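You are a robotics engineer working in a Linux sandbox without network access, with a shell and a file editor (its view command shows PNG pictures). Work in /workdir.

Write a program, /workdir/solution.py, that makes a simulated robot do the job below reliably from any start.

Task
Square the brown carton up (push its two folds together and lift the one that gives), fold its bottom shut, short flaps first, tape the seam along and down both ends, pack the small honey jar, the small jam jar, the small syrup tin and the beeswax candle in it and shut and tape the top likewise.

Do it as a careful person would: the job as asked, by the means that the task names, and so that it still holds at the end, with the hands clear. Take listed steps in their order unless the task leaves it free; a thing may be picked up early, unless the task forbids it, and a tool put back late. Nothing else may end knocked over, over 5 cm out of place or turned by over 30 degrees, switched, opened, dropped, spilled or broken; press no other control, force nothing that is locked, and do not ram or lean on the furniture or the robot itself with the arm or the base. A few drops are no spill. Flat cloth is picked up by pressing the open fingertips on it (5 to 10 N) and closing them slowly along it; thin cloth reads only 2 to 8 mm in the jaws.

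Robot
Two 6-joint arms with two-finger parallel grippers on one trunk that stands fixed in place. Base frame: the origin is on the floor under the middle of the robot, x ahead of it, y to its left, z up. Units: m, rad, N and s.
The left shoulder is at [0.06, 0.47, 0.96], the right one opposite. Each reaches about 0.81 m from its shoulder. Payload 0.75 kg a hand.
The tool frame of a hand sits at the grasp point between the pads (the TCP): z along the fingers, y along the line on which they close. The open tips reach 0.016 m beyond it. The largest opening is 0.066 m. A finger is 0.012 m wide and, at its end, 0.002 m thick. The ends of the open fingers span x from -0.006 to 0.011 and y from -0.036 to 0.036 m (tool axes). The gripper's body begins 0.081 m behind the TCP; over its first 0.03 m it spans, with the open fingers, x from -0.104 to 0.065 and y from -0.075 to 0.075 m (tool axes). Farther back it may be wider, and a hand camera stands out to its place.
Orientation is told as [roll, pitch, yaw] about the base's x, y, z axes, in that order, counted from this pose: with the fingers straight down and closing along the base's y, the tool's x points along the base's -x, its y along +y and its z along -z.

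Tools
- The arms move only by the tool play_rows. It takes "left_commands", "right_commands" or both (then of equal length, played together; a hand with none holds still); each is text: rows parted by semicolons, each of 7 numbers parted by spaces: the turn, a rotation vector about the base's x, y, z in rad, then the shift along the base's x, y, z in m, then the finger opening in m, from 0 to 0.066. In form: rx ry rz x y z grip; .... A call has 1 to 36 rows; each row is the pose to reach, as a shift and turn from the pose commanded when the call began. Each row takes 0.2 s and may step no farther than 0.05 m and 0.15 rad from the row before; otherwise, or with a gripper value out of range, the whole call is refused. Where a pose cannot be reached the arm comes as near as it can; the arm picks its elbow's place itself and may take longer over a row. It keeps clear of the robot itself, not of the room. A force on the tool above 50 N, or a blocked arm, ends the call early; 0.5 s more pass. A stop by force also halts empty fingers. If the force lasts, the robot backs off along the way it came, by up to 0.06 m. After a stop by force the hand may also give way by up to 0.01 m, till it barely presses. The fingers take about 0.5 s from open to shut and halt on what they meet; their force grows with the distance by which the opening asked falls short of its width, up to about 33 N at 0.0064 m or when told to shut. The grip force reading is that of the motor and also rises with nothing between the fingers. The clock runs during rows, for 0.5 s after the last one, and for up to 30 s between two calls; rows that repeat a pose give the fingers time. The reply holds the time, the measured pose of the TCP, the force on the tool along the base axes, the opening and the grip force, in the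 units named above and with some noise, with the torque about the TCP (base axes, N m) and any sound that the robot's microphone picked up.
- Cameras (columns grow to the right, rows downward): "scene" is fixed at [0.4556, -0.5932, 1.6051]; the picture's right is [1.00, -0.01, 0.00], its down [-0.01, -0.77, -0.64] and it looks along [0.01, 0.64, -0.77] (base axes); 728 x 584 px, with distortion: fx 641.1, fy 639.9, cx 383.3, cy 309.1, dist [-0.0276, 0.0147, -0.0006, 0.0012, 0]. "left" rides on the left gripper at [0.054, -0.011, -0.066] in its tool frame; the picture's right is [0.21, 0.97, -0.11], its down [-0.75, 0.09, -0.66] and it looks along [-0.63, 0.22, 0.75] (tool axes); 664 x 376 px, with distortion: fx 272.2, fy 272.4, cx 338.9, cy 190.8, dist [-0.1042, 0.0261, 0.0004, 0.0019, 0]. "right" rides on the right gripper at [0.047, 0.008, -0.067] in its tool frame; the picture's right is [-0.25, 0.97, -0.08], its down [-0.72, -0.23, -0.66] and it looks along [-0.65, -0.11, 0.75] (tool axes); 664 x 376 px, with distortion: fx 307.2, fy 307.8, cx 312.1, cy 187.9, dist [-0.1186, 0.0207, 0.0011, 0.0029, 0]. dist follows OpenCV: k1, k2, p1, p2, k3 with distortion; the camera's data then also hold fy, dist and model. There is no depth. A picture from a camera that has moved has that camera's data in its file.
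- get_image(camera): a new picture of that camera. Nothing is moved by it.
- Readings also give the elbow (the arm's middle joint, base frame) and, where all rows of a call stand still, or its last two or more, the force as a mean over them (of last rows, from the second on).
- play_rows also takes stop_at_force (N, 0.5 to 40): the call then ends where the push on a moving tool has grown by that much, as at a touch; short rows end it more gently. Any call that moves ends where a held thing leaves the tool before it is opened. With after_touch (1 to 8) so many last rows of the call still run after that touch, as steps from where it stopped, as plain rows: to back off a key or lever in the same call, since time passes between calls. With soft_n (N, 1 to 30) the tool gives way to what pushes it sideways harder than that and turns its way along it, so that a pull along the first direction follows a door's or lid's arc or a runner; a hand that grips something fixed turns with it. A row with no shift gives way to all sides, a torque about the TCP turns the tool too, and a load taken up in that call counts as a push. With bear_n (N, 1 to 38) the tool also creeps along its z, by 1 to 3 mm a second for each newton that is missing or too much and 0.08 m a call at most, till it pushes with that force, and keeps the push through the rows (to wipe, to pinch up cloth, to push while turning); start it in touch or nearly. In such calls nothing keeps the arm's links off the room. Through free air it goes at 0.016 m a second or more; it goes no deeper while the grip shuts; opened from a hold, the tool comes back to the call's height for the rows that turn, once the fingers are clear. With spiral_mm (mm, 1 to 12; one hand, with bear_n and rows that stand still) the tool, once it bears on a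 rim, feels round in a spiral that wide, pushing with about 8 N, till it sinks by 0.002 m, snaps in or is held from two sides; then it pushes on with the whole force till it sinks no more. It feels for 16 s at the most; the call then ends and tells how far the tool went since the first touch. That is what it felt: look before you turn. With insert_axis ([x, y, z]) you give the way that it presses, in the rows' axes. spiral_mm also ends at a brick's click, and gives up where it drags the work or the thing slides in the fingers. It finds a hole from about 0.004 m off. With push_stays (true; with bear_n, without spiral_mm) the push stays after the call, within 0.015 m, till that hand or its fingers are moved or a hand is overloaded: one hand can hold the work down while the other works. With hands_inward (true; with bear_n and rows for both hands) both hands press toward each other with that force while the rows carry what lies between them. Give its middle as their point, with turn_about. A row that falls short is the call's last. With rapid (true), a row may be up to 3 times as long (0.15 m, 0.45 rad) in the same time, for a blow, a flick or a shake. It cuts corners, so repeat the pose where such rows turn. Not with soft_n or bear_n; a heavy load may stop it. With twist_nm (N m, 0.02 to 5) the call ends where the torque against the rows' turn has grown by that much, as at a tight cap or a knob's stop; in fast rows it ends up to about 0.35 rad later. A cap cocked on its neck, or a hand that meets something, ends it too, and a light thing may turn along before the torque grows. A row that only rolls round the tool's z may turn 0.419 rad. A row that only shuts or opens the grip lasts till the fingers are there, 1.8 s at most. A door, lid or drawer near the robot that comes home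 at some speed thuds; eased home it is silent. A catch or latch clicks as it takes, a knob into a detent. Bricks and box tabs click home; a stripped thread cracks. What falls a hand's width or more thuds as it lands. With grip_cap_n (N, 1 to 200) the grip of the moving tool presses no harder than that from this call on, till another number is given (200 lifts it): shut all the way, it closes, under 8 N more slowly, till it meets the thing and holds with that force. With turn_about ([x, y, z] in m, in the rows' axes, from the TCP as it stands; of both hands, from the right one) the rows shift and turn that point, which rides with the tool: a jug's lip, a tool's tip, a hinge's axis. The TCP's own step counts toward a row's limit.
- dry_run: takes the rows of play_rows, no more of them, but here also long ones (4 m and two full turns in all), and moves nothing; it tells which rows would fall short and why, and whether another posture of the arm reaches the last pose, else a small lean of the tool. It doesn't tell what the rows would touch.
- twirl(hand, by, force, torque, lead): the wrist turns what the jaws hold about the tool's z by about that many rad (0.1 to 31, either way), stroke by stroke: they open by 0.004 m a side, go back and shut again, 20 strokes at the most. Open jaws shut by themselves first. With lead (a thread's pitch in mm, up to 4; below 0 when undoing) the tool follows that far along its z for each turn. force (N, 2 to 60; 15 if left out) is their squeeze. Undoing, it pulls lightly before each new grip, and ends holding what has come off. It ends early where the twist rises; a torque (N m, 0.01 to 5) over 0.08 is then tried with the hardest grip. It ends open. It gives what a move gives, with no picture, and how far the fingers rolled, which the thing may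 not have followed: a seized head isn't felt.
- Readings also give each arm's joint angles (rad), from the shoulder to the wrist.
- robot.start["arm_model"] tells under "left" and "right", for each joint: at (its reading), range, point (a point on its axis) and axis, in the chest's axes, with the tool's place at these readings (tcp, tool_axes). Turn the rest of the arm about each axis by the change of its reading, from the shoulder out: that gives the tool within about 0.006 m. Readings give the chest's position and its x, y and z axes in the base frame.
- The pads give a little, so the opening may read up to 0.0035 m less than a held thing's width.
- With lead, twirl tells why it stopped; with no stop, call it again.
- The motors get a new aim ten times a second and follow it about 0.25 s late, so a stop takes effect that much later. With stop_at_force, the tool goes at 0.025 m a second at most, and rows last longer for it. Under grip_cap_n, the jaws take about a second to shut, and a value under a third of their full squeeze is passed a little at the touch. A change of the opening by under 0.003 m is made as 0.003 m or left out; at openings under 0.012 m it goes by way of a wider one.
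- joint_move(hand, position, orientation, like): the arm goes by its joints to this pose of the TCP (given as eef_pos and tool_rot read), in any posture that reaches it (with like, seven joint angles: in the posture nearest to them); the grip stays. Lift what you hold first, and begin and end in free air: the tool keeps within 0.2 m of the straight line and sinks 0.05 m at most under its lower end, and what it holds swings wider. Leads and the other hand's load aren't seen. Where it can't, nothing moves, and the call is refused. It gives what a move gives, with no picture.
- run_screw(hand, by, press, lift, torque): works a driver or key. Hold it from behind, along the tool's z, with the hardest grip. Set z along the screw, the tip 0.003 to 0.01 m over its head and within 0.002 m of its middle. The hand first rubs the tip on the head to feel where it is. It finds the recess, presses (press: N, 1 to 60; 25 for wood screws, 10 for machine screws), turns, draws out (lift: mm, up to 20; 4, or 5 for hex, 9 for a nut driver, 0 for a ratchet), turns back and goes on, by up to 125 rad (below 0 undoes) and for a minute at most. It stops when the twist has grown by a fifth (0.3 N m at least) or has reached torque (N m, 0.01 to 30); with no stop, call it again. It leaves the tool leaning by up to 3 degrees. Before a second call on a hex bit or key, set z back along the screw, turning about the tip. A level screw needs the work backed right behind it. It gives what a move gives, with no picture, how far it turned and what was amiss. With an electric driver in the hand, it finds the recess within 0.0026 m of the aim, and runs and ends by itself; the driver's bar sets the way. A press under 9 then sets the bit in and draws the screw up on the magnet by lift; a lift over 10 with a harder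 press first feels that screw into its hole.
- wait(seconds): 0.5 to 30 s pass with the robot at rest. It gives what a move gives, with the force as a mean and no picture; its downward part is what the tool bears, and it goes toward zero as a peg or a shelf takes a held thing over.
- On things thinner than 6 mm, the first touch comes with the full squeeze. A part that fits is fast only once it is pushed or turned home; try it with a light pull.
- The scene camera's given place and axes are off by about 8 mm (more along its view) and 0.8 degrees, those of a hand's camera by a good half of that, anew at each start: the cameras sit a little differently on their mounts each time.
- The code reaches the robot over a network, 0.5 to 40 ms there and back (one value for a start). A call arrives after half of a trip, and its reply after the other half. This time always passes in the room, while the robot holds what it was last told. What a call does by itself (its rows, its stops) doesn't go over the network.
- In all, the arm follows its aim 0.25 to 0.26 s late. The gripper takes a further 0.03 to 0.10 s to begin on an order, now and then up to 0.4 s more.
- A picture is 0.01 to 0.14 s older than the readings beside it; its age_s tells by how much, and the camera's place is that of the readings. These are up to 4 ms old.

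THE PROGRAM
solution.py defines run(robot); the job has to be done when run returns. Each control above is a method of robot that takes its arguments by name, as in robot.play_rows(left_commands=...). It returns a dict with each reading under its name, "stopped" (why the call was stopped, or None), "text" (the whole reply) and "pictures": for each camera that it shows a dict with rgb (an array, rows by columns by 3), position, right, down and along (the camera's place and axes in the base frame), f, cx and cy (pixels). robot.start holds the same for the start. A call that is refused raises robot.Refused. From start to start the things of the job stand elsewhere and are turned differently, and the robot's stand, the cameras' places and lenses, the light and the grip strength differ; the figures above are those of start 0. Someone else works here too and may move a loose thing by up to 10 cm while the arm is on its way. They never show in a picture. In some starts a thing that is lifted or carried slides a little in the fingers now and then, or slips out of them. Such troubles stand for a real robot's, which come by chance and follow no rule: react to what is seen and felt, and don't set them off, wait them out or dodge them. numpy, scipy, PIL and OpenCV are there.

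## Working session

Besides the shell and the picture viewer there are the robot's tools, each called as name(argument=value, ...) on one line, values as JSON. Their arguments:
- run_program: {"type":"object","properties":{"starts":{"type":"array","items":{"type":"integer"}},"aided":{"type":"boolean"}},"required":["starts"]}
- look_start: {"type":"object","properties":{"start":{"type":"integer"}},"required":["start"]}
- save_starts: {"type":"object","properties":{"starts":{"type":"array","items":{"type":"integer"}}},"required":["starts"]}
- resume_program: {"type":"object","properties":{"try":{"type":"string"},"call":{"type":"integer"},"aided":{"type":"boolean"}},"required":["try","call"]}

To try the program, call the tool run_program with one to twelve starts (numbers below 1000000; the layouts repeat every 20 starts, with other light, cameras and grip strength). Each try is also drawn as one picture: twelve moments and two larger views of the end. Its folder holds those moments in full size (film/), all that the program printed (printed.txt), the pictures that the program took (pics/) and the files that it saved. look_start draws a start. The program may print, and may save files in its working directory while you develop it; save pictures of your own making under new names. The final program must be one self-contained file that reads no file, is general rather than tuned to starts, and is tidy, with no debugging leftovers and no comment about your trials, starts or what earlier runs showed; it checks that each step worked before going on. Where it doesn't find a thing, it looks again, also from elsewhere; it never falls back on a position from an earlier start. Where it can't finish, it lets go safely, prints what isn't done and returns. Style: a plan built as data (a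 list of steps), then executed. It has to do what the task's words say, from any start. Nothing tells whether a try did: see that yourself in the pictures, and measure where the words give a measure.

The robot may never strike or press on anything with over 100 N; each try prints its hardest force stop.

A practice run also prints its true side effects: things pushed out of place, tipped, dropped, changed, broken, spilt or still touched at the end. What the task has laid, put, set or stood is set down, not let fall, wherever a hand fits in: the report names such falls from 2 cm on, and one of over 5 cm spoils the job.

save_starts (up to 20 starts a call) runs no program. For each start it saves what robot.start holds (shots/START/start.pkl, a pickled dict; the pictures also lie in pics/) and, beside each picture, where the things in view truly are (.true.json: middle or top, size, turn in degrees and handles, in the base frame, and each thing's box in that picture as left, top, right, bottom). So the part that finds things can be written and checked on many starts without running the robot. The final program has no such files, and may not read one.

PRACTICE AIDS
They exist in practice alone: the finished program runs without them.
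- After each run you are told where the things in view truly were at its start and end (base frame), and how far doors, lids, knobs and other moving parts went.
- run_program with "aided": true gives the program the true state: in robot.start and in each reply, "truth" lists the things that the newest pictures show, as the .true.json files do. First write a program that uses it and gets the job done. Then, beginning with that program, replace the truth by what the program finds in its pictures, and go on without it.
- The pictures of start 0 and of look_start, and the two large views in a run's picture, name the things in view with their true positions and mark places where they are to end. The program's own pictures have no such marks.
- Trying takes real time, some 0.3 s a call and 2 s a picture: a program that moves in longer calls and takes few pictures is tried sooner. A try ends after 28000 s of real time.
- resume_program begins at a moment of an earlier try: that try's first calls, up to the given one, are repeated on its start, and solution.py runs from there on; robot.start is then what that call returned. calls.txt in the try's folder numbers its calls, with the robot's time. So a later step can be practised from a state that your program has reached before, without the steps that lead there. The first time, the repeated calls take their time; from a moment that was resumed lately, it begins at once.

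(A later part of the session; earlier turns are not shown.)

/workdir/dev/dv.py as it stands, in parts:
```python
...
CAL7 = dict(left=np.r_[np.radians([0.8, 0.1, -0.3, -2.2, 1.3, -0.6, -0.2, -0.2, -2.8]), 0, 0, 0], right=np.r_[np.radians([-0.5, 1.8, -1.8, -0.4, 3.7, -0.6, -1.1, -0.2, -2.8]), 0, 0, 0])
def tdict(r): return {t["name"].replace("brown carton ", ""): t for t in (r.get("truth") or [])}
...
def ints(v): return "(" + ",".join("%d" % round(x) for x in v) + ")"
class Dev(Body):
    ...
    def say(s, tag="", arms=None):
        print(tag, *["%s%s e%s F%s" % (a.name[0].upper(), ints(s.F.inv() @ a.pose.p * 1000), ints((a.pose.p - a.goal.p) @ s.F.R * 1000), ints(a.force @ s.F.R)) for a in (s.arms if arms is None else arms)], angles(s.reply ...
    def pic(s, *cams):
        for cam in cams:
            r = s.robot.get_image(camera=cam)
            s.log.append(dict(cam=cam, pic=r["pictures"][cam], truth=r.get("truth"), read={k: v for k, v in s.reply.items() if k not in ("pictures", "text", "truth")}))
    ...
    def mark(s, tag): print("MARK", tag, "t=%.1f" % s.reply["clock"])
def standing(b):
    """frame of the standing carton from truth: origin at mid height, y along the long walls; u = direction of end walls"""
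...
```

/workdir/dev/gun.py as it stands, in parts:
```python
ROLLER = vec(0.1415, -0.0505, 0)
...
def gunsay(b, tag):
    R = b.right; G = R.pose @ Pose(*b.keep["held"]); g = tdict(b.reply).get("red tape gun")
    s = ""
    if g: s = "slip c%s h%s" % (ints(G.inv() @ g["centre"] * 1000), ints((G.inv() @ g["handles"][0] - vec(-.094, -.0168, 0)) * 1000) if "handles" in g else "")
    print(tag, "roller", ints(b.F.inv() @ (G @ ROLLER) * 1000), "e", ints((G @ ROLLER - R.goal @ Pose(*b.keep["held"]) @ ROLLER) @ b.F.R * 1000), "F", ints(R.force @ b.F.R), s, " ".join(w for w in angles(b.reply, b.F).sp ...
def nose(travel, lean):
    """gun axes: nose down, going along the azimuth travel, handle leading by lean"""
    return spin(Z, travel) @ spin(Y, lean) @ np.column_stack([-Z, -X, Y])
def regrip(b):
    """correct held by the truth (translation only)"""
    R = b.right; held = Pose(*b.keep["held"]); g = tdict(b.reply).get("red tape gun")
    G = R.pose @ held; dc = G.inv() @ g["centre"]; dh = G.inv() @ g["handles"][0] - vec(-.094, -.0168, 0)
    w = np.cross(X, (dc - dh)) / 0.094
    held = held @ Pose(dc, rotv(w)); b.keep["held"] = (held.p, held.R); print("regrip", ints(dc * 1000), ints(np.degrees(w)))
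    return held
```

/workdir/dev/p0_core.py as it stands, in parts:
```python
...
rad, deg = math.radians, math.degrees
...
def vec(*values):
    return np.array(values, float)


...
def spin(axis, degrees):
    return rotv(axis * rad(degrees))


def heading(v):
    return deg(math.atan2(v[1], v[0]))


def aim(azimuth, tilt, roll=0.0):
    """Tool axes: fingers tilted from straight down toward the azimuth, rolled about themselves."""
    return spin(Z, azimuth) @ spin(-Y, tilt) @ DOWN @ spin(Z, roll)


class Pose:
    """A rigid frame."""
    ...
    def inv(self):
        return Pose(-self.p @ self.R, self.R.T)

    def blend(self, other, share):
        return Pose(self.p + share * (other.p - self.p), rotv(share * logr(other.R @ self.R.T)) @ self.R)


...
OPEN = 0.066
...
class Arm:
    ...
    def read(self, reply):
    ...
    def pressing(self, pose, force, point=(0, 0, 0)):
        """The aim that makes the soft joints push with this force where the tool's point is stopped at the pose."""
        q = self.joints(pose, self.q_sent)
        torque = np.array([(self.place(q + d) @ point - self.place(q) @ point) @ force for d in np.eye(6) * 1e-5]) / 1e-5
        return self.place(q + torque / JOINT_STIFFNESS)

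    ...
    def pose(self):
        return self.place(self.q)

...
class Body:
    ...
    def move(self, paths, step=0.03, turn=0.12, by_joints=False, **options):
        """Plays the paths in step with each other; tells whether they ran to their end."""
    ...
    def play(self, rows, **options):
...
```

View /workdir/my/a.png

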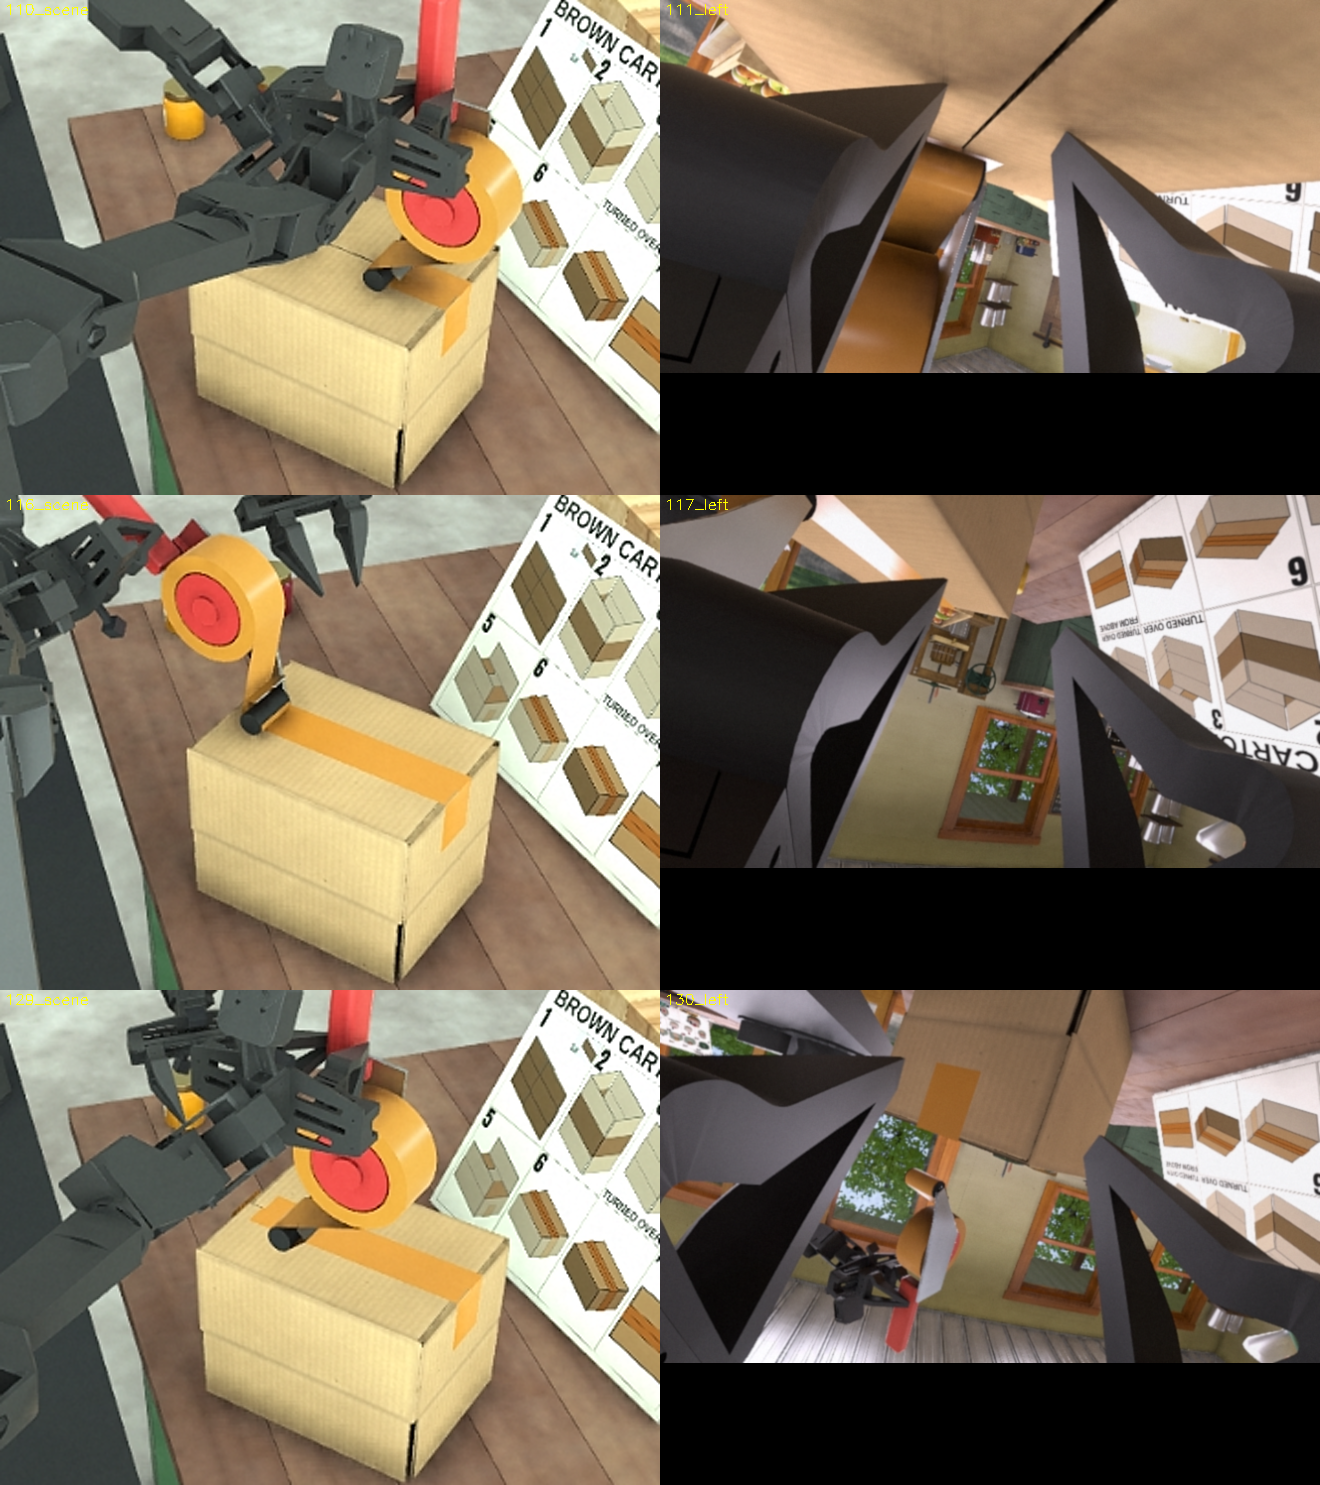

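```bash
cd /workdir/dev; cat q.py; cat > sl.py <<'E'
exec(open('q.py').read())
import glob,pickle,sys
for run in sys.argv[1:]:
    f=open(glob.glob('/workdir/runs/%s_*/state.pkl'%run)[0],'rb'); out=[]
    while 1:
        try: s=pickle.load(f)
        except EOFError: break
        r=s['reply']; g=tdict(r).get('red tape gun')
        if g and r['right_gripper_force']>5:
            R.read(r); out.append("%.0f:%s w%.1f"%(s['clock'],ints(R.pose.inv()@g['centre']*1000),r['right_grip_width']*1000))
    print(run,*out)
E
python3 sl.py 042 044 045 049
```

```text
import pickle, runpy, sys, numpy as np
globals().update(runpy.run_path("/workdir/dev/p0_core.py"))
np.set_printoptions(suppress=True, precision=2, linewidth=200)
st = pickle.load(open("/workdir/shots/7/start.pkl", "rb")); L, R = Arm("left", st), Arm("right", st)Traceback (most recent call last):
  File "/workdir/dev/sl.py", line 8, in <module>
    r=s['reply']; g=tdict(r).get('red tape gun')
                    ^^^^^
NameError: name 'tdict' is not defined. Did you mean: 'dict'?
```

```bash
cd /workdir/dev; echo '
exec(open("/workdir/dev/dv.py").read())' >> q.py; python3 sl.py 042 044 045 049
```

```text
042 137:(50,-19,-9) w21.8 138:(50,-19,-8) w21.8 140:(51,-18,-6) w21.8 141:(51,-17,-5) w21.8 143:(53,-17,-5) w21.8 144:(56,-17,-5) w21.8 146:(61,-14,-4) w21.8 147:(61,-14,-4) w21.8 150:(62,-14,-4) w21.8 153:(47,-40,-6) w21.8 154:(49,-39,-7) w21.8 156:(52,-39,-7) w21.8 158:(50,-39,-7) w21.8 166:(64,-28,-7) w21.8 167:(63,-26,-8) w21.8 170:(53,-40,-6) w21.8
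044 179:(62,-41,-6) w21.8 181:(62,-41,-6) w21.8 184:(60,-40,-7) w21.8 185:(61,-41,-7) w21.8 186:(60,-42,-6) w21.8 188:(63,-42,-7) w21.8
045 190:(63,-42,-7) w21.8 195:(73,-21,-6) w21.8 196:(73,-20,-6) w21.8 197:(74,-21,-6) w21.8 198:(74,-21,-7) w21.8 198:(74,-20,-7) w21.8 203:(65,-11,-3) w21.8 207:(65,-10,-3) w21.8 209:(66,-9,-3) w21.8
049 156:(55,-39,-7) w21.8 157:(52,-39,-6) w21.8 158:(54,-39,-8) w21.8 159:(53,-39,-7) w21.8 164:(65,-34,-9) w21.8 167:(68,-28,-8) w21.8 171:(68,-29,-8) w21.8 178:(59,-13,-3) w22.4 180:(56,-13,-3) w22.4 184:(56,-8,-2) w21.8 187:(57,-9,-3) w21.8 188:(58,-7,-2) w21.8 190:(59,-7,-3) w21.8 193:(64,-11,-4) w21.8 196:(61,-6,-2) w22.4 199:(61,-7,-2) w22.4 202:(68,-15,-5) w22.4 205:(69,-15,-5) w22.4
```

```bash
cd /workdir/dev; cat > sl.py <<'E'
exec(open('q.py').read())
import glob,pickle,sys
R.errors=CAL7['right']
for run in sys.argv[1:]:
    f=open(glob.glob('/workdir/runs/%s_*/state.pkl'%run)[0],'rb'); out=[]
    while 1:
        try: s=pickle.load(f)
        except EOFError: break
        r=s['reply']; g=tdict(r).get('red tape gun')
        if g and r['right_gripper_force']>5:
            R.read(r); print("%.0f:%s"%(s['clock'],ints(R.pose.inv()@g['centre']*1000)), ints(R.pose.inv()@g['handles'][0]*1000), g['size'], R.q); last=g
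print(last)
E
python3 sl.py 042 049
```

```text
137:(48,-22,-17) (-46,-5,-16) [0.307, 0.125, 0.058] [ 0.07  0.26  1.7   0.01  1.11 -1.92]
138:(46,-22,-15) (-48,-6,-15) [0.307, 0.125, 0.058] [ 0.08  0.19  1.74 -0.    0.94 -1.63]
140:(45,-20,-14) (-49,-4,-14) [0.307, 0.125, 0.058] [ 0.08  0.14  1.76 -0.    0.78 -1.35]
141:(44,-19,-13) (-50,-3,-13) [0.307, 0.125, 0.058] [ 0.09  0.07  1.79 -0.    0.62 -1.07]
143:(44,-17,-11) (-49,-1,-12) [0.307, 0.125, 0.058] [ 0.09  0.01  1.82 -0.    0.45 -0.79]
144:(46,-15,-11) (-48,2,-12) [0.307, 0.125, 0.058] [ 0.1  -0.04  1.85 -0.    0.29 -0.51]
146:(47,-15,-11) (-47,0,-11) [0.307, 0.125, 0.058] [ 0.1  -0.05  1.85  0.01 -0.3  -0.51]
147:(47,-15,-11) (-47,0,-11) [0.307, 0.125, 0.058] [ 0.1  -0.05  1.85  0.01 -0.31 -0.51]
150:(47,-15,-11) (-47,0,-11) [0.307, 0.125, 0.058] [ 0.1  -0.05  1.85  0.01 -0.3  -0.51]
153:(47,-13,-9) (-48,2,-10) [0.307, 0.125, 0.058] [ 0.12  0.22  1.81 -0.96 -0.78  1.42]
154:(44,-14,-9) (-50,1,-10) [0.307, 0.125, 0.058] [ 0.17  0.32  1.94 -0.73 -0.91  1.13]
156:(46,-15,-11) (-49,0,-11) [0.307, 0.125, 0.058] [ 0.24  0.29  2.01 -0.62 -0.89  1.03]
158:(47,-15,-10) (-47,0,-11) [0.307, 0.125, 0.058] [ 0.25  0.18  1.95 -0.73 -0.76  1.19]
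166:(50,-21,-14) (-44,-6,-13) [0.307, 0.125, 0.058] [ 0.74 -0.01  2.04  0.12 -0.53 -0.06]
167:(50,-20,-14) (-44,-4,-14) [0.307, 0.125, 0.058] [ 0.74 -0.08  1.92  0.19 -0.35 -0.12]
170:(47,-14,-9) (-47,2,-10) [0.307, 0.125, 0.058] [ 0.04  0.02  1.79 -1.24 -0.76  1.23]
156:(50,-14,-10) (-44,2,-11) [0.307, 0.125, 0.058] [ 0.16  0.32  1.94 -0.73 -0.91  1.13]
157:(50,-13,-9) (-44,2,-10) [0.307, 0.125, 0.058] [ 0.13  0.33  1.94 -0.78 -0.92  1.24]
158:(51,-14,-10) (-44,2,-11) [0.307, 0.125, 0.058] [ 0.17  0.32  1.97 -0.74 -0.91  1.21]
159:(51,-14,-10) (-43,2,-11) [0.307, 0.125, 0.058] [ 0.17  0.25  1.94 -0.8  -0.85  1.3 ]
164:(53,-18,-14) (-40,-2,-14) [0.307, 0.125, 0.058] [ 0.51 -0.03  2.01 -0.45 -0.5   0.47]
167:(55,-21,-14) (-38,-4,-14) [0.307, 0.125, 0.058] [ 0.72 -0.06  2.04  0.07 -0.46 -0.02]
171:(55,-21,-14) (-38,-5,-14) [0.307, 0.125, 0.058] [ 0.72 -0.06  2.04  0.07 -0.46 -0.02]
178:(61,-27,-14) (-32,-4,-14) [0.307, 0.125, 0.058] [ 1.41  0.31  1.67  1.18 -0.88 -1.72]
180:(60,-26,-14) (-32,-4,-14) [0.307, 0.125, 0.058] [ 1.48  0.41  1.56  1.23 -0.93 -1.86]
184:(63,-22,-12) (-30,-4,-13) [0.307, 0.125, 0.058] [ 1.58  0.66  1.35  1.23 -1.03 -2.1 ]
187:(63,-23,-13) (-30,-4,-13) [0.307, 0.125, 0.058] [ 1.58  0.66  1.35  1.23 -1.03 -2.1 ]
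188:(64,-21,-12) (-31,-5,-13) [0.307, 0.125, 0.058] [ 1.57  0.64  1.39  1.2  -1.04 -2.06]
190:(63,-22,-13) (-31,-6,-13) [0.307, 0.125, 0.058] [ 1.57  0.7   1.41  1.16 -1.07 -1.97]
193:(60,-24,-14) (-33,-9,-15) [0.307, 0.125, 0.058] [ 1.5   0.44  1.57  1.16 -0.94 -1.43]
196:(63,-19,-13) (-31,-10,-15) [0.307, 0.125, 0.058] [ 1.51  0.29  1.46  1.41 -0.91 -1.81]
199:(63,-20,-13) (-31,-10,-15) [0.307, 0.125, 0.058] [ 1.51  0.28  1.46  1.41 -0.9  -1.81]
202:(62,-19,-13) (-32,-9,-15) [0.307, 0.125, 0.058] [ 0.89 -0.36  2.12  0.87 -0.33 -0.78]
205:(63,-19,-13) (-32,-9,-15) [0.307, 0.125, 0.058] [ 0.89 -0.36  2.12  0.87 -0.33 -0.79]
{'name': 'red tape gun', 'centre': [0.391, -0.163, 1.14], 'size': [0.307, 0.125, 0.058], 'yaw': 120.0, 'tilt': 91, 'foot_top_z': [0.982, 1.298], 'handles': [[0.383, -0.156, 1.235]]}
```

```bash
cd /workdir/dev; cat > e26.py <<'E'
def run(robot):
    b = Dev(robot); L, R = b.arms
    C = b.F; ey = C.R[:, 1]; S = dict(held=regrip(b), C=C)
    def sync():
        S["held"] = regrip(b); c = tdict(b.reply).get("brown carton")
        if c: S["C"] = C @ Pose((0, (C.inv() @ c["centre"])[1], 0))
    G = lambda y, z, lean, x=0.0: S["C"] @ Pose((x, y, z), nose(90, lean)) @ Pose(-ROLLER) @ S["held"].inv()
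    P = lambda y, z, lean, f: R.pressing(G(y, z, lean), f, S["held"] @ ROLLER)
    def E(side, a, lean, f):
        n = vec(0, side * math.sin(rad(a)), math.cos(rad(a))); return P(side * 0.124 + n[1] * 0.012, n[2] * 0.012, lean, -f * (C.R @ n))
    H = lambda y, z: C @ Pose((0.003, y, z), aim(-90, 45, 0))
    K = lambda y, z, x=0.02: C @ Pose((x, y, z), aim(-125, 55, 0))
    b.move({L: [L.pressing(H(0.02, 0.004), -Z * 22)]}, step=0.01); b.say("hold", [L]); sync()
    b.move({R: [G(-0.15, -0.05, -35)]})
    for f in (2, 4, 6, 8, 10, 12):
        b.move({R: [P(-0.136, -0.05, -35, ey * f)]}, step=0.01); gunsay(b, "f%d" % f)
        if "heard" in b.reply["text"]: break
    for z in (-0.035, -0.02, -0.01, 0): b.move({R: [P(-0.136, z, -35, ey * 4)]}, step=0.005); gunsay(b, "up")
    for a in (60, 30, 0): b.move({R: [E(-1, a, -35 + (90 - a) * 0.2, 5)]}, step=0.008); gunsay(b, "edge")
    for y in (-0.11, -0.095, -0.08, -0.065, -0.05, -0.035): b.move({R: [P(y, 0.012, -10, -Z * 6)]}, step=0.008); gunsay(b, "top")
    b.move({L: [H(0.02, 0.004), H(0.03, 0.04), C @ Pose((0.15, 0.1, 0.06), aim(-120, 50, 0))]}); b.say("free", [])
    b.move({R: [P(0.03, 0.012, 0, -Z * 6), P(0.09, 0.012, 20, -Z * 6)]}, step=0.008); gunsay(b, "top"); b.pic("scene", "right")
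    b.move({L: [(K(-0.04, 0.04, 0.15), 0.0), K(-0.04, 0.03), K(-0.04, 0.004), L.pressing(K(-0.04, 0.004), -Z * 22)]}); b.say("hold", [L]); sync(); b.pic("scene"); b.mark("hold")
    for y in (0.11, 0.124): b.move({R: [P(y, 0.012, 30, -Z * 6)]}, step=0.008); gunsay(b, "top")
    for a in (30, 60, 90): b.move({R: [E(1, a, 30 + a * 0.39, 5)]}, step=0.008); gunsay(b, "edge")
    for z in (-0.01, -0.02, -0.035, -0.05): b.move({R: [P(0.136, z, 65, -ey * 4)]}, step=0.005); gunsay(b, "down")
    b.mark("down")
    b.move({R: [G(0.16, -0.05, 60), G(0.17, -0.04, 30)]}, step=0.01); gunsay(b, "cut")
    b.move({R: [G(0.17, 0.06, 30, -0.02)]}, step=0.01); gunsay(b, "cut")
    b.move({L: [K(-0.04, 0.004), K(-0.04, 0.04), K(0.0, 0.04, 0.15)]})
    b.move({R: [G(0.0, 0.08, 0, -0.08)]}, step=0.02); gunsay(b, "cut")
    b.move({L: [C @ Pose((0.15, 0.22, 0.04), aim(-130, 60, 0)), (C @ Pose((0.12, 0.24, -0.02), aim(-130, 60, 0)), OPEN)]}); b.pic("scene", "left", "right"); b.mark("end")
E
./mk p0_core.py dv.py gun.py e26.py;  ./cn 042 154.3
```

```text
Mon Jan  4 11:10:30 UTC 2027
69 154.3 s play_rows
lip c(220,306,-15) h(242,384,-13) kb=90 fb=90 C(-86,0,-52) y-51
hold L(19,-23,-42) e(-4,-3,18) F(-1,0,13) kb=90 fb=90 rb=90 rw=89 C(-86,0,-52) y-51 t90
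regrip (220,306,-15) (0,1,-48)
MARK hold t=35.0

[(406, 'for y in (0.11, 0.124): b.move({R: [P(y, 0.012, 30, -Z * 6)]}, step=0.008); gunsay(b, "top")')] Trouble('the right arm does not reach [0.127 0.243 0.819] (joints [ 1.73  1.21  0.84  1.39 -1.15 -2.16])')
```

```bash
cd /workdir/dev; sed -i 's/^    w = np.cross(X, (dc - dh))/    if norm(dc) > 0.04: return held\n&/' gun.py; ./mk p0_core.py dv.py gun.py e26.py;  ./cn 042 154.3
```

```text
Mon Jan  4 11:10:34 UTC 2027
69 154.3 s play_rows
mock ok, 62 s, min wrist 0.36
```

resume_program(try="042_start7", call=69, aided=true)

```text
start 7: the program crashed; ended at 195 s after 24 calls; force stops 0; side effects: gift tape gun is still touched; picture: runs/050_start7/film.png
truly, at the start (base frame, m): brown carton middle [0.435, 0.008, 0.743], turned -102.0 degrees; small honey jar middle [0.351, 0.247, 0.775], turned -174.0 degrees; brown carton inside top [0.392, 0.017, 0.829], turned -102.0 degrees; small jam jar middle [0.483, 0.26, 0.772], turned 170.0 degrees; small syrup tin middle [0.303, -0.389, 0.776], turned 125.0 degrees; beeswax candle middle [0.565, -0.293, 0.77], turned 32.0 degrees; brown carton left bottom flap middle [0.354, 0.061, 0.75], turned to 0.0 degrees (shut 90.0, open 0.0); brown carton front bottom flap middle [0.343, 0.027, 0.743], turned to 0.0 degrees (shut 90.0, open 0.0); brown carton left wall middle [0.442, 0.042, 0.75], turned to 2.0 degrees (shut 90.0, open 0.0); brown carton back bottom flap middle [0.308, -0.139, 0.752], turned to 0.0 degrees (shut 90.0, open 0.0); brown carton right bottom flap middle [0.305, -0.174, 0.746], turned to -0.0 degrees (shut 90.0, open 0.0); brown carton back wall middle [0.4, -0.158, 0.752], turned to 178.0 degrees (shut 90.0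, open 0.0); brown carton left top flap middle [0.53, 0.024, 0.75], turned to 0.0 degrees (shut 90.0, open 0.0); brown carton right wall middle [0.393, -0.193, 0.746], turned to 2.0 degrees (shut 90.0, open 0.0); brown carton front top flap middle [0.527, -0.011, 0.743], turned to 0.0 degrees (shut 90.0, open 0.0); brown carton back top flap middle [0.492, -0.178, 0.752], turned to 0.0 degrees (shut 90.0, open 0.0)
truly, at the end (base frame, m): brown carton middle [0.174, 0.336, 0.872], turned -90.0 degrees; small honey jar middle [0.38, 0.451, 0.775], turned -140.0 degrees; small jam jar middle [0.5, 0.451, 0.772], turned -167.0 degrees; small syrup tin middle [0.303, -0.389, 0.776], turned 125.0 degrees; beeswax candle middle [0.663, -0.357, 0.77], turned 23.0 degrees; red tape gun middle [0.186, 0.214, 1.072], turned -53.0 degrees; brown carton front bottom flap middle [0.216, 0.336, 0.924], turned to 90.0 degrees (shut 90.0, open 0.0); brown carton right bottom flap middle [0.259, 0.258, 0.921], turned to 89.7 degrees (shut 90.0, open 0.0); brown carton back bottom flap middle [0.303, 0.338, 0.927], turned to 90.0 degrees (shut 90.0, open 0.0); brown carton right wall middle [0.261, 0.215, 0.875], turned to 90.7 degrees (shut 90.0, open 0.0); brown carton left bottom flap middle [0.26, 0.416, 0.921], turned to 89.7 degrees (shut 90.0, open 0.0); carton leaflet middle [0.757, 0.004, 0.874], turned -78.0 degrees; brown carton back wall middle [0.348, 0.338, 0.877], turned to 89.3 degrees (shut 90.0, open 0.0); brown carton right top flap middle [0.264, 0.215, 0.785], turned to 0.0 degrees (shut 90.0, open 0.0); brown carton back top flap middle [0.351, 0.338, 0.784], turned to 0.4 degrees (shut 90.0, open 0.0)
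truly, parts that move: brown carton left bottom flap turns from 90 (shut) to 0 (open) degrees: 0 at the start, 0 to 90.9 on the way, 89.7 at the end; brown carton front bottom flap turns from 90 (shut) to 0 (open) degrees: 0 at the start, 0 to 90.3 on the way, 90 at the end; brown carton left wall turns from 90 (shut) to 0 (open) degrees: 2 at the start, 2 to 2 on the way, 2 at the end; brown carton back bottom flap turns from 90 (shut) to 0 (open) degrees: 0 at the start, 0 to 90.3 on the way, 90 at the end; brown carton right bottom flap turns from 90 (shut) to 0 (open) degrees: -0 at the start, -0 to 90.9 on the way, 89.7 at the end; brown carton back wall turns from 90 (shut) to 0 (open) degrees: 178 at the start, 89.3 to 178 on the way, 89.3 at the end; brown carton left top flap turns from 90 (shut) to 0 (open) degrees: 0 at the start, 0 to 0 on the way, 0 at the end; brown carton right wall turns from 90 (shut) to 0 (open) degrees: 2 at the start, 2 to 90.7 on the way, 90.7 at the end
7) F (1,-4,-12) slip c(2,0,0) h(2,0,0) kb=90 fb=90 C(-85,5,-52) y-50
up roller (2,-133,-2) e (2,-13,-6) F (1,-3,-11) slip c(1,0,0) h(2,-1,-1) kb=90 fb=90 C(-85,5,-52) y-50
TEXT heard: rip
edge roller (0,-126,8) e (3,-6,7) F (8,-8,-3) slip c(2,1,2) h(3,0,0) kb=90 fb=90 C(-85,5,-52) y-50
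edge roller (0,-125,8) e (5,-2,10) F (8,-8,-2) slip c(2,2,2) h(2,1,1) kb=90 fb=90 C(-85,5,-52) y-50
edge roller (-5,-130,-6) e (1,-5,-1) F (9,-6,-6) slip c(3,2,2) h(3,1,1) kb=90 fb=90 C(-85,5,-52) y-50
TEXT heard: rip
top roller (-7,-129,-9) e (1,-17,-3) F (11,-8,-7) slip c(3,4,3) h(3,3,3) kb=90 fb=90 C(-85,5,-52) y-50
top roller (-7,-120,-8) e (1,-23,-2) F (11,-10,-5) slip c(3,7,3) h(5,2,3) kb=90 fb=90 C(-85,5,-52) y-50
top roller (-7,-106,-8) e (1,-24,-2) F (10,-10,-5) slip c(3,11,3) h(5,0,3) kb=90 fb=90 C(-85,5,-52) y-50
TEXT heard: rip
top roller (-6,-93,-9) e (2,-27,-3) F (10,-11,-4) slip c(2,15,3) h(7,-2,3) kb=90 fb=90 C(-85,5,-52) y-50
top roller (-6,-82,-9) e (3,-31,-3) F (10,-11,-5) slip c(2,18,4) h(8,-4,3) kb=90 fb=90 C(-85,5,-52) y-50
top roller (-5,-71,-10) e (4,-35,-3) F (11,-11,-5) slip c(0,21,4) h(10,-4,4) kb=90 fb=90 C(-85,5,-52) y-50
free kb=90 fb=90 lb=90 rb=90 rw=91 C(-78,143,-52) y-55 t90
top roller (-4,96,0) e (3,-3,4) F (-7,-7,-5) slip c(14,12,2) h(15,8,5) kb=90 fb=90 C(-44,211,-52) y-52
hold L(23,-20,-62) e(-1,1,-2) F(0,-1,2) kb=90 fb=90 lb=90 rb=90 rw=91 C(-40,222,-52) y-55 t90
regrip (12,10,13) (0,-9,0)
MARK hold t=185.9
top roller (-5,338,-7) e (2,-2,4) F (-7,-12,-5) slip c(-2,-2,-2) h(-1,-3,-2) kb=90 fb=90 C(72,466,-57) y-90 t88
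Traceback (most recent call last):
  File "solution.py", line 407, in run
    for y in (0.11, 0.124): b.move({R: [P(y, 0.012, 30, -Z * 6)]}, step=0.008); gunsay(b, "top")
                            ~~~~~~^^^^^^^^^^^^^^^^^^^^^^^^^^^^^^^^^^^^^^^^^^^^
  File "solution.py", line 207, in move
    legs = {arm: self.leg(arm, *now[arm][:2], ends[arm][0], count, by_joints) for arm in paths}
                 ~~~~~~~~^^^^^^^^^^^^^^^^^^^^^^^^^^^^^^^^^^^^^^^^^^^^^^^^^^^^
  File "solution.py", line 230, in leg
    raise Trouble(f"the {arm.name} arm does not reach {end.p.round(3)} (joints {leg[-1].round(2)})")
<run_path>.Trouble: the right arm does not reach [0.155 0.265 1.11 ] (joints [ 1.68  1.11  0.25  1.63 -0.98 -2.22])
```

```bash
cd /workdir/dev; head -12 ../runs/050_start7/printed.txt | cut -c1-110; for r in 043 044 045; do echo $r; grep -E "roller|heard" ../runs/${r}_start7/printed.txt | cut -c1-62; done;  ./mp 050 2 500 100,50,500,350 scene
```

```text
resumed 042_start7 0.0009
regrip (1,-7,-10) (0,1,0)
hold L(2,26,4) e(-5,-18,56) F(0,-6,30) kb=90 fb=90 lb=90 rb=91 rw=89 C(-86,4,-52) y-50 t90
regrip (0,0,0) (0,0,0)
TEXT heard: rip
f2 roller (2,-134,-52) e (3,-8,-3) F (9,-9,-8) slip c(1,0,1) h(1,0,0) kb=90 fb=90 C(-85,5,-52) y-50
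up roller (2,-134,-38) e (3,-13,-6) F (-1,-4,-12) slip c(1,0,1) h(2,0,0) kb=90 fb=90 C(-85,5,-52) y-50
up roller (2,-134,-23) e (2,-13,-6) F (0,-4,-11) slip c(2,0,1) h(2,0,0) kb=90 fb=90 C(-85,5,-52) y-50
TEXT heard: rip
up roller (1,-133,-13) e (2,-13,-7) F (1,-4,-12) slip c(2,0,0) h(2,0,0) kb=90 fb=90 C(-85,5,-52) y-50
up roller (2,-133,-2) e (2,-13,-6) F (1,-3,-11) slip c(1,0,0) h(2,-1,-1) kb=90 fb=90 C(-85,5,-52) y-50
TEXT heard: rip
043
TEXT heard: rip
press roller (6,-112,18) e (12,3,30) F (0,-1,15) w21.8 slip c(
TEXT heard: rip, rip
top roller (8,-59,19) e (14,-9,31) F (-6,-3,9) w21.8 slip c(6,
TEXT heard: snap
wall roller (-5,-125,-53) e (1,-7,-3) F (7,-9,-10) w21.8 slip 
edge roller (-4,-110,16) e (2,0,1) F (8,-6,-7) w21.8 slip c(4,
044
TEXT heard: rip
wall roller (-9,-155,-55) e (3,-20,-5) F (7,-13,-9) slip c(9,-
TEXT heard: rip
up roller (-9,-152,-28) e (3,-17,-8) F (0,-5,-11) slip c(9,-5,
045
TEXT heard: snap
hover roller (-2,-1,28) e (3,-1,3) F (-8,-4,-5) slip c(9,8,3) 
z roller (-1,-1,20) e (4,-1,8) F (2,0,4) slip c(8,7,3) h(9,5,4
TEXT heard: rip
z roller (0,-1,19) e (5,-1,11) F (1,0,5) slip c(8,7,3) h(9,5,4
z roller (2,-1,20) e (7,-1,16) F (0,1,6) slip c(8,7,4) h(9,5,3
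z roller (3,-2,19) e (8,-2,19) F (3,1,10) slip c(7,7,4) h(8,5,
TEXT heard: rip, rip, rip
end roller (0,106,14) e (5,-4,14) F (-7,-9,-1) slip c(12,7,2) 
down roller (-4,147,-48) e (1,2,2) F (-5,-6,-1) slip c(13,7,2)
```

View /workdir/my/a.png

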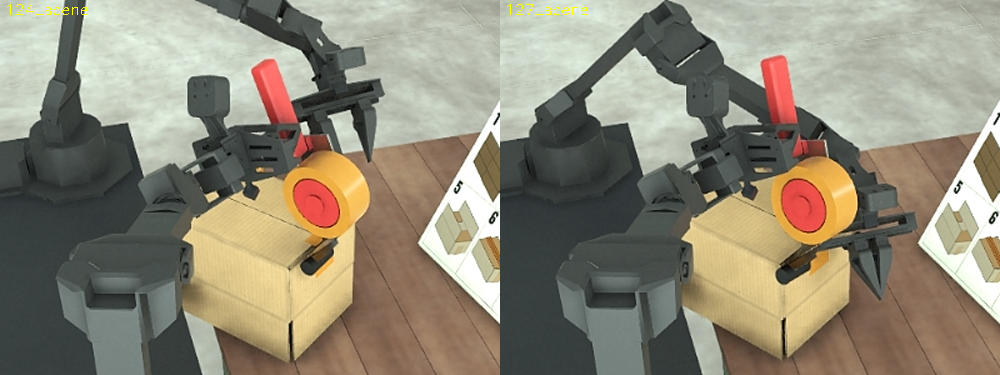

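```bash
cd /workdir/dev
cat e12.py e15.py e16.py e19.py
```

```text
def lower(p, A, w=OPEN):
    return Pose(p, A) @ Pose((0, np.sign(A[2, 1]) * w / 2, 0))
def run(robot):
    b = Dev(robot); L, R = b.arms; F = b.F; T = tdict(robot.start)
    b.swing(L, Pose((0.35, 0.3, 1.0), aim(-20, 10))); b.swing(R, Pose((0.35, -0.3, 1.0), aim(20, 10)))
    b.shift_item(L, T["small jam jar"], (0.5, 0.45)); b.shift_item(L, T["small honey jar"], (0.38, 0.45))
    b.shift_item(R, T["beeswax candle"], (0.66, -0.36))
    P = lambda x, y, z, A: F @ Pose((x, y, z), A)
    LO = lambda x, y, z, A: F @ lower((x, y, z), A)
    AL = aim(-90, 42, -90); AR = aim(90, 58, 90); HL = aim(-90, 90, -90); HR = aim(90, 90, 90)
    b.move({L: [(P(0, 0.15, 0.10, AL), 0.0)], R: [(LO(0, -0.31, 0.10, AR), OPEN)]}, by_joints=True); b.mark("parked")
    b.move({L: [P(0, 0.13, 0.02, AL), P(0, 0.13, 0.002, AL)], R: [LO(0, -0.298, 0.02, AR), LO(0, -0.298, 0.004, AR)]}); b.say("dn")
    b.move({R: [LO(0, -0.265, 0.005, AR)]}, step=0.007); b.say("push")
    arc = lambda a, r, t=58: LO(0, -0.110 - r * math.cos(rad(a)), 0.002 + r * math.sin(rad(a)), aim(90, t, 90))
    for leg in ([(10, .155), (20, .156), (30, .157), (45, .157)], [(60, .157), (75, .157), (94, .157)]):
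        b.move({R: [arc(*a) for a in leg]}, step=0.015); b.say("a%d" % leg[-1][0], [R])
    b.mark("sq")
    b.move({L: [P(0, 0.155, 0.04, AL), (P(0, 0.27, 0.108, HL), OPEN)]})
    b.move({R: [arc(105, .157), arc(113, .158), arc(124, .160), arc(133, .161)]}, step=0.012); b.say("over", [R])
    b.move({R: [arc(126, .172), arc(113, .182), arc(100, .193), arc(95, .215)]}, step=0.012); b.say("back", [R])
    b.move({R: [(P(0, -0.24, 0.22, HR), 0.0), P(0, -0.26, 0.11, HR)], L: [P(0, 0.14, 0.095, HL)]}); b.say("off", []); b.mark("off")
    b.move({R: [P(0, -0.24, 0.095, HR), P(0, -0.17, 0.095, HR), P(0, -0.115, 0.102, HR)]}, step=0.015); b.say("right")
    b.move({R: [OPEN] * 2}); b.say("open", [])
    def hands(z, turn=0, gap=0.226, shear=0):
        C = P(0, 0.012, z, spin(Y, turn))
        return {L: C @ Pose((0, gap / 2, 0.01 + shear), HL), R: C @ Pose((0, -gap / 2, 0.017 - shear), HR)}
    def go(*states, **k):
        H = [hands(*s) for s in states]; b.move({a: [h[a] for h in H] for a in b.arms}, **k)
    go((0.085,)); b.say("clamp")
    go((0.19,), *[(0.19, t) for t in range(10, 91, 10)]); b.say("turned", [])
    go((0.135, 90)); b.say("down"); b.mark("down")
    go((0.135, 90, 0.29)); b.say("free", []); b.mark("free")
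def run(robot):
    b = Dev(robot); L, R = b.arms
    C, u = standing(b); b.F = C
    def tip(C, arm, a, rho=0.055, off=0.003):
        s = arm.side
        return C @ Pose((0, s * (0.12 - rho * math.sin(rad(a)) + off * math.cos(rad(a))), 0.0465 + rho * math.cos(rad(a)) + off * math.sin(rad(a))), aim(-90 * s, np.interp(a, [0, 90, 120, 150], [80, 30, 26, 23]), 0))
    def go(C, A, **k): b.move({arm: [tip(C, arm, a) for a in A] for arm in b.arms}, **k)
    b.move({arm: [tip(C, arm, 60) + Z * 0.1] for arm in b.arms}, by_joints=True)
    go(C, (70, 90, 120))
    D = Pose((0.42, -0.03, C.p[2]), spin(Z, 30))
    b.move({arm: [tip(C.blend(D, i / 6), arm, 120) for i in range(1, 7)] for arm in b.arms}, step=0.012); b.say("turn")
    go(D, (135, 150)); b.say("150"); go(D, (120, 90, 80))
    b.move({a: [a.goal + Z * 0.09] for a in b.arms}); b.say("up", []); b.mark("short")
    C, u = standing(b); print(C.p, heading(C.R[:, 1]))
    if heading(C.R[:, 1]) < 100: C = D
    b.F = C
    def side(arm, a, rho=0.06, off=0.003):
        s = arm.side; A = aim(-90, 35, 0) if s > 0 else aim(0, 25, 0)
        return C @ Pose((s * (0.085 - rho * math.sin(rad(a)) + off * math.cos(rad(a))) - 0.033 * (s > 0), s * 0.0, 0.0505 + rho * math.cos(rad(a)) + off * math.sin(rad(a))), A)
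    b.move({a: [side(a, -20) + Z * 0.05, side(a, -20)] for a in b.arms}); b.say("ready"); b.pic("scene", "left")
    for A in ((-5, 10), (20, 30), (45,), (60,)):
        ok = b.move({arm: [side(arm, a) for a in A] for arm in b.arms}, step=0.006); b.say("s%d" % A[-1])
        if not ok: break
    C0 = C; D = Pose((0.42, -0.01, C.p[2]), spin(Z, 55)); paths = {L: [], R: []}
    for i in range(1, 7):
        C = C0.blend(D, i / 6)
        for arm in b.arms: paths[arm].append(side(arm, 60))
    b.move(paths, step=0.01); b.F = C; b.say("turn")
    b.move({arm: [side(arm, a) for a in (75, 90, 98)] for arm in b.arms}, step=0.006); b.say("shut")
    b.pic("scene", "left"); b.mark("long")
def run(robot):
    b = Dev(robot); L, R = b.arms
    C = Pose((0.4125, -0.03, 0.877), spin(Z, 30)); b.F = C
    def side(C, arm, a, rho=0.07, off=0.005):
        s = arm.side; A = aim(-65, 36, 0) if s > 0 else aim(45, 35, 0)
        return Pose(C @ (s * (0.087 - rho * math.sin(rad(a)) + off * math.cos(rad(a))), 0, 0.0505 + rho * math.cos(rad(a)) + off * math.sin(rad(a))), A)
    b.move({a: [(side(C, a, -20) + Z * 0.035, 0.0), side(C, a, -20)] for a in b.arms}); b.say("ready", [])
    for A in ((-5, 10, 20, 30), (45, 60)):
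        ok = b.move({arm: [side(C, arm, a) for a in A] for arm in b.arms}, step=0.006); b.say("s%d" % A[-1])
    D = Pose((0.42, -0.01, C.p[2]), spin(Z, 55))
    b.move({arm: [side(C.blend(D, i / 6), arm, 60) for i in range(1, 7)] for arm in b.arms}, step=0.01); b.F = C = D; b.say("turn")
    b.move({arm: [side(C, arm, a) for a in (75, 90, 100)] for arm in b.arms}, step=0.006); b.say("shut")
    b.move({arm: [side(C, arm, a) for a in (75, 50, 30)] + [side(C, arm, 30) + Z * 0.04] for arm in b.arms}); b.say("rel", [])
    b.pic("scene"); b.mark("long")
    held = grab(b); R.load = (3.5, TIP @ (held @ vec(0.01, 0, 0))); b.move({R: [R.goal + Z * 0.03]}); gunsay(b, "up")
    b.move({R: [R.goal + Z * -0.03]}); gunsay(b, "dn"); print(np.degrees(R.q - R.q_sent).round(2)); b.mark("gun")
def run(robot):
    b = Dev(robot); L, R = b.arms
    C = Pose((0.4125, -0.03, 0.877), spin(Z, 30)); b.F = C
    def side(C, arm, a, rho=0.07, off=0.005):
        s = arm.side; A = aim(-65, 38, 0) if s > 0 else aim(65, 38, 0)
        return Pose(C @ (s * (0.087 - rho * math.sin(rad(a)) + off * math.cos(rad(a))), 0, 0.0505 + rho * math.cos(rad(a)) + off * math.sin(rad(a))), A)
    b.move({a: [(side(C, a, -20) + Z * 0.035, 0.0), side(C, a, -20)] for a in b.arms})
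    b.move({arm: [side(C, arm, a) for a in (-5, 10, 20, 30, 45, 60)] for arm in b.arms}, step=0.006); b.say("s60")
    D = Pose((0.42, -0.07, C.p[2]), spin(Z, 42))
    b.move({arm: [side(C.blend(D, i / 6), arm, 60) for i in range(1, 7)] for arm in b.arms}, step=0.01); b.F = C = D
    b.move({arm: [side(C, arm, a) for a in (75, 90, 100)] for arm in b.arms}, step=0.006)
    b.move({arm: [side(C, arm, a) for a in (75, 50, 30)] + [side(C, arm, 30) + Z * 0.04] for arm in b.arms}); b.say("rel", [])
    t = tdict(b.reply)["brown carton"]; C = Pose(t["centre"], spin(Z, t["yaw"] + 90)) @ Pose((0.087, 0, 0.0525)); b.F = C; print(C.p, t["yaw"]); C = b.F = C if t["yaw"] > -59 else D + Z * 0.0525
    held = grab(b, 0, -0.048); R.load = (4.4, TIP @ (held @ vec(0.02, 0, 0))); b.move({R: [R.goal + Z * 0.1]}); gunsay(b, "up")
    G = lambda y, z, lean, x=-0.010: C @ Pose((x, y, z), nose(90, lean)) @ Pose(-ROLLER) @ held.inv()
    H = lambda y, z: C @ Pose((0, y, z), aim(-90, 45, 0))
    b.move({L: [(H(0.02, 0.09), OPEN)]}, by_joints=True); b.move({L: [H(0.02, 0.05), (H(0.02, 0.035), 0.05), (H(0.02, 0.015), 0.04), H(0.02, -0.014)]}, step=0.008); b.say("hold", [L])
    b.swing(R, G(-0.2, 0.02, -30, -0.05), vec(0, 0, 1.6, 0, -1, 0)); b.move({R: [G(-0.16, -0.055, -30)]}); gunsay(b, "near"); b.mark("near")
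    b.move({R: [G(-0.122, -0.055, -30)]}, step=0.006); gunsay(b, "touch")
    b.move({R: [G(-0.122, 0.0, -30)]}, step=0.006); gunsay(b, "edge"); b.pic("left")
    b.move({R: [G(-0.118, 0.002, -10), G(-0.11, 0.002, 0), G(-0.04, 0.002, 0)]}, step=0.006); gunsay(b, "top"); b.pic("scene", "left"); b.mark("top")
    b.move({R: [G(-0.04, 0.06, 0)]}); gunsay(b, "lift");  b.pic("left")
    b.move({R: [G(-0.25, 0.08, 0, -0.1)]}); gunsay(b, "away"); b.pic("scene", "left")
```

```bash
cd /workdir/dev; cat > e27.py <<'E'
def run(robot):
    b = Dev(robot); L, R = b.arms
    C, u = standing(b); b.F = C
    def tip(C, arm, a, rho=0.055, off=0.003):
        s = arm.side
        return C @ Pose((0, s * (0.12 - rho * math.sin(rad(a)) + off * math.cos(rad(a))), 0.0465 + rho * math.cos(rad(a)) + off * math.sin(rad(a))), aim(-90 * s, np.interp(a, [0, 90, 120, 150], [80, 30, 26, 23]), 180))
    def go(C, A, **k): b.move({arm: [tip(C, arm, a) for a in A] for arm in b.arms}, **k)
    go(C, (-20, 0, 20, 45, 70, 90, 105), step=0.012)
    go(C, (112,)); b.say("112", []); go(C, (90, 60, 40))
    b.move({a: [a.goal + Z * 0.09] for a in b.arms}); b.say("up", []); b.mark("short")
    try: C, u = standing(b); b.F = C
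    except KeyError: pass
    def side(C, arm, a, rho=0.07, off=0.005):
        s = arm.side; A = aim(-75, 36, 0) if s > 0 else aim(45, 35, 0)
        return Pose(C @ (s * (0.087 - rho * math.sin(rad(a)) + off * math.cos(rad(a))), 0, 0.0505 + rho * math.cos(rad(a)) + off * math.sin(rad(a))), A)
    b.move({a: [(side(C, a, -20) + Z * 0.06, 0.0)] for a in b.arms}, by_joints=True); b.move({a: [side(C, a, -20)] for a in b.arms}); b.say("ready", [])
    for A in ((-5, 10), (20,), (30,), (40,), (50,), (60,), (75, 90)):
        ok = b.move({arm: [side(C, arm, a) for a in A] for arm in b.arms}, step=0.006); b.say("s%d" % A[-1])
        if A[-1] == 40: b.pic("scene")
        if not ok: break
    b.pic("scene")
E
./mk p0_core.py dv.py gun.py e27.py;  ./cn 031 $(sed -n 32p ../runs/031_start7/calls.txt | cut -d' ' -f2)
```

```text
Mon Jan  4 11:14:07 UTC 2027
32 69.2 s play_rows
resumed 031_start7 0.0000
112 lw=82 C(-86,12,0) y-94 t90
up lw=82 C(-86,12,0) y-94 t90
MARK short t=8.6

[(399, 'b.move({a: [(side(C, a, -20) + Z * 0.06, 0.0)] for a in b.arms}, by_joints=True); b.move({a: [side(C, a, -20)]')] Trouble('the left arm does not reach [0.569 0.007 1.052] (joints [-0.62  0.89  0.31 -0.4   1.44  0.5 ])')
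```

```bash
cd /workdir/dev; python3 - <<'E'
s=open('e27.py').read()
s=s.replace("23]), 180))","23]), 0))")
s=s.replace("    go(C, (-20, 0, 20","    b.move({a: [(a.goal + vec(0, a.side * 0.05, 0.08), OPEN)] for a in b.arms}); b.move({a: [tip(C, a, -20) + vec(0, a.side * 0.03, 0)] for a in b.arms}, by_joints=True)\n    go(C, (-20, 0, 20")
s=s.replace("    go(C, (112,))","    D = Pose((0.42, -0.03, C.p[2]), spin(Z, 30))\n    b.move({arm: [tip(C.blend(D, i / 6), arm, 105) for i in range(1, 7)] for arm in b.arms}, step=0.012); b.say('turn', []); C = D\n    go(C, (112,))")
s=s.replace("try: C, u = standing(b); b.F = C\n    except KeyError: pass","C, u = standing(b); C = b.F = C if heading(C.R[:, 1]) > 100 else D").replace("aim(-75, 36","aim(-65, 36")
open('e27.py','w').write(s)
E
./mk p0_core.py dv.py gun.py e27.py;  ./cn 031 69.2
```

```text
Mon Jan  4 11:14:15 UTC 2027
32 69.2 s play_rows
resumed 031_start7 0.0000
turn lw=82 C(-86,12,0) y-94 t90
112 lw=82 C(-86,12,0) y-94 t90

[(395, 'go(C, (112,)); b.say("112", []); go(C, (90, 60, 40))'), (390, 'def go(C, A, **k): b.move({arm: [tip(C, arm, a) for a in A] for arm in b.arms}, **k)')] Trouble('the left arm does not reach [0.377 0.045 0.968] (joints [-0.88  0.13  2.02 -1.56  0.13  1.75])')
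```

```bash
cd /workdir/dev; sed -i 's/go(C, (90, 60, 40))/go(C, (90,))/; s/a.goal + Z \* 0.09/a.goal + Z * 0.11/' e27.py; ./mk p0_core.py dv.py gun.py e27.py;  ./cn 031 69.2
```

```text
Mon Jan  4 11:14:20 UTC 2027
32 69.2 s play_rows
mock ok, 30 s, min wrist 0.43
```

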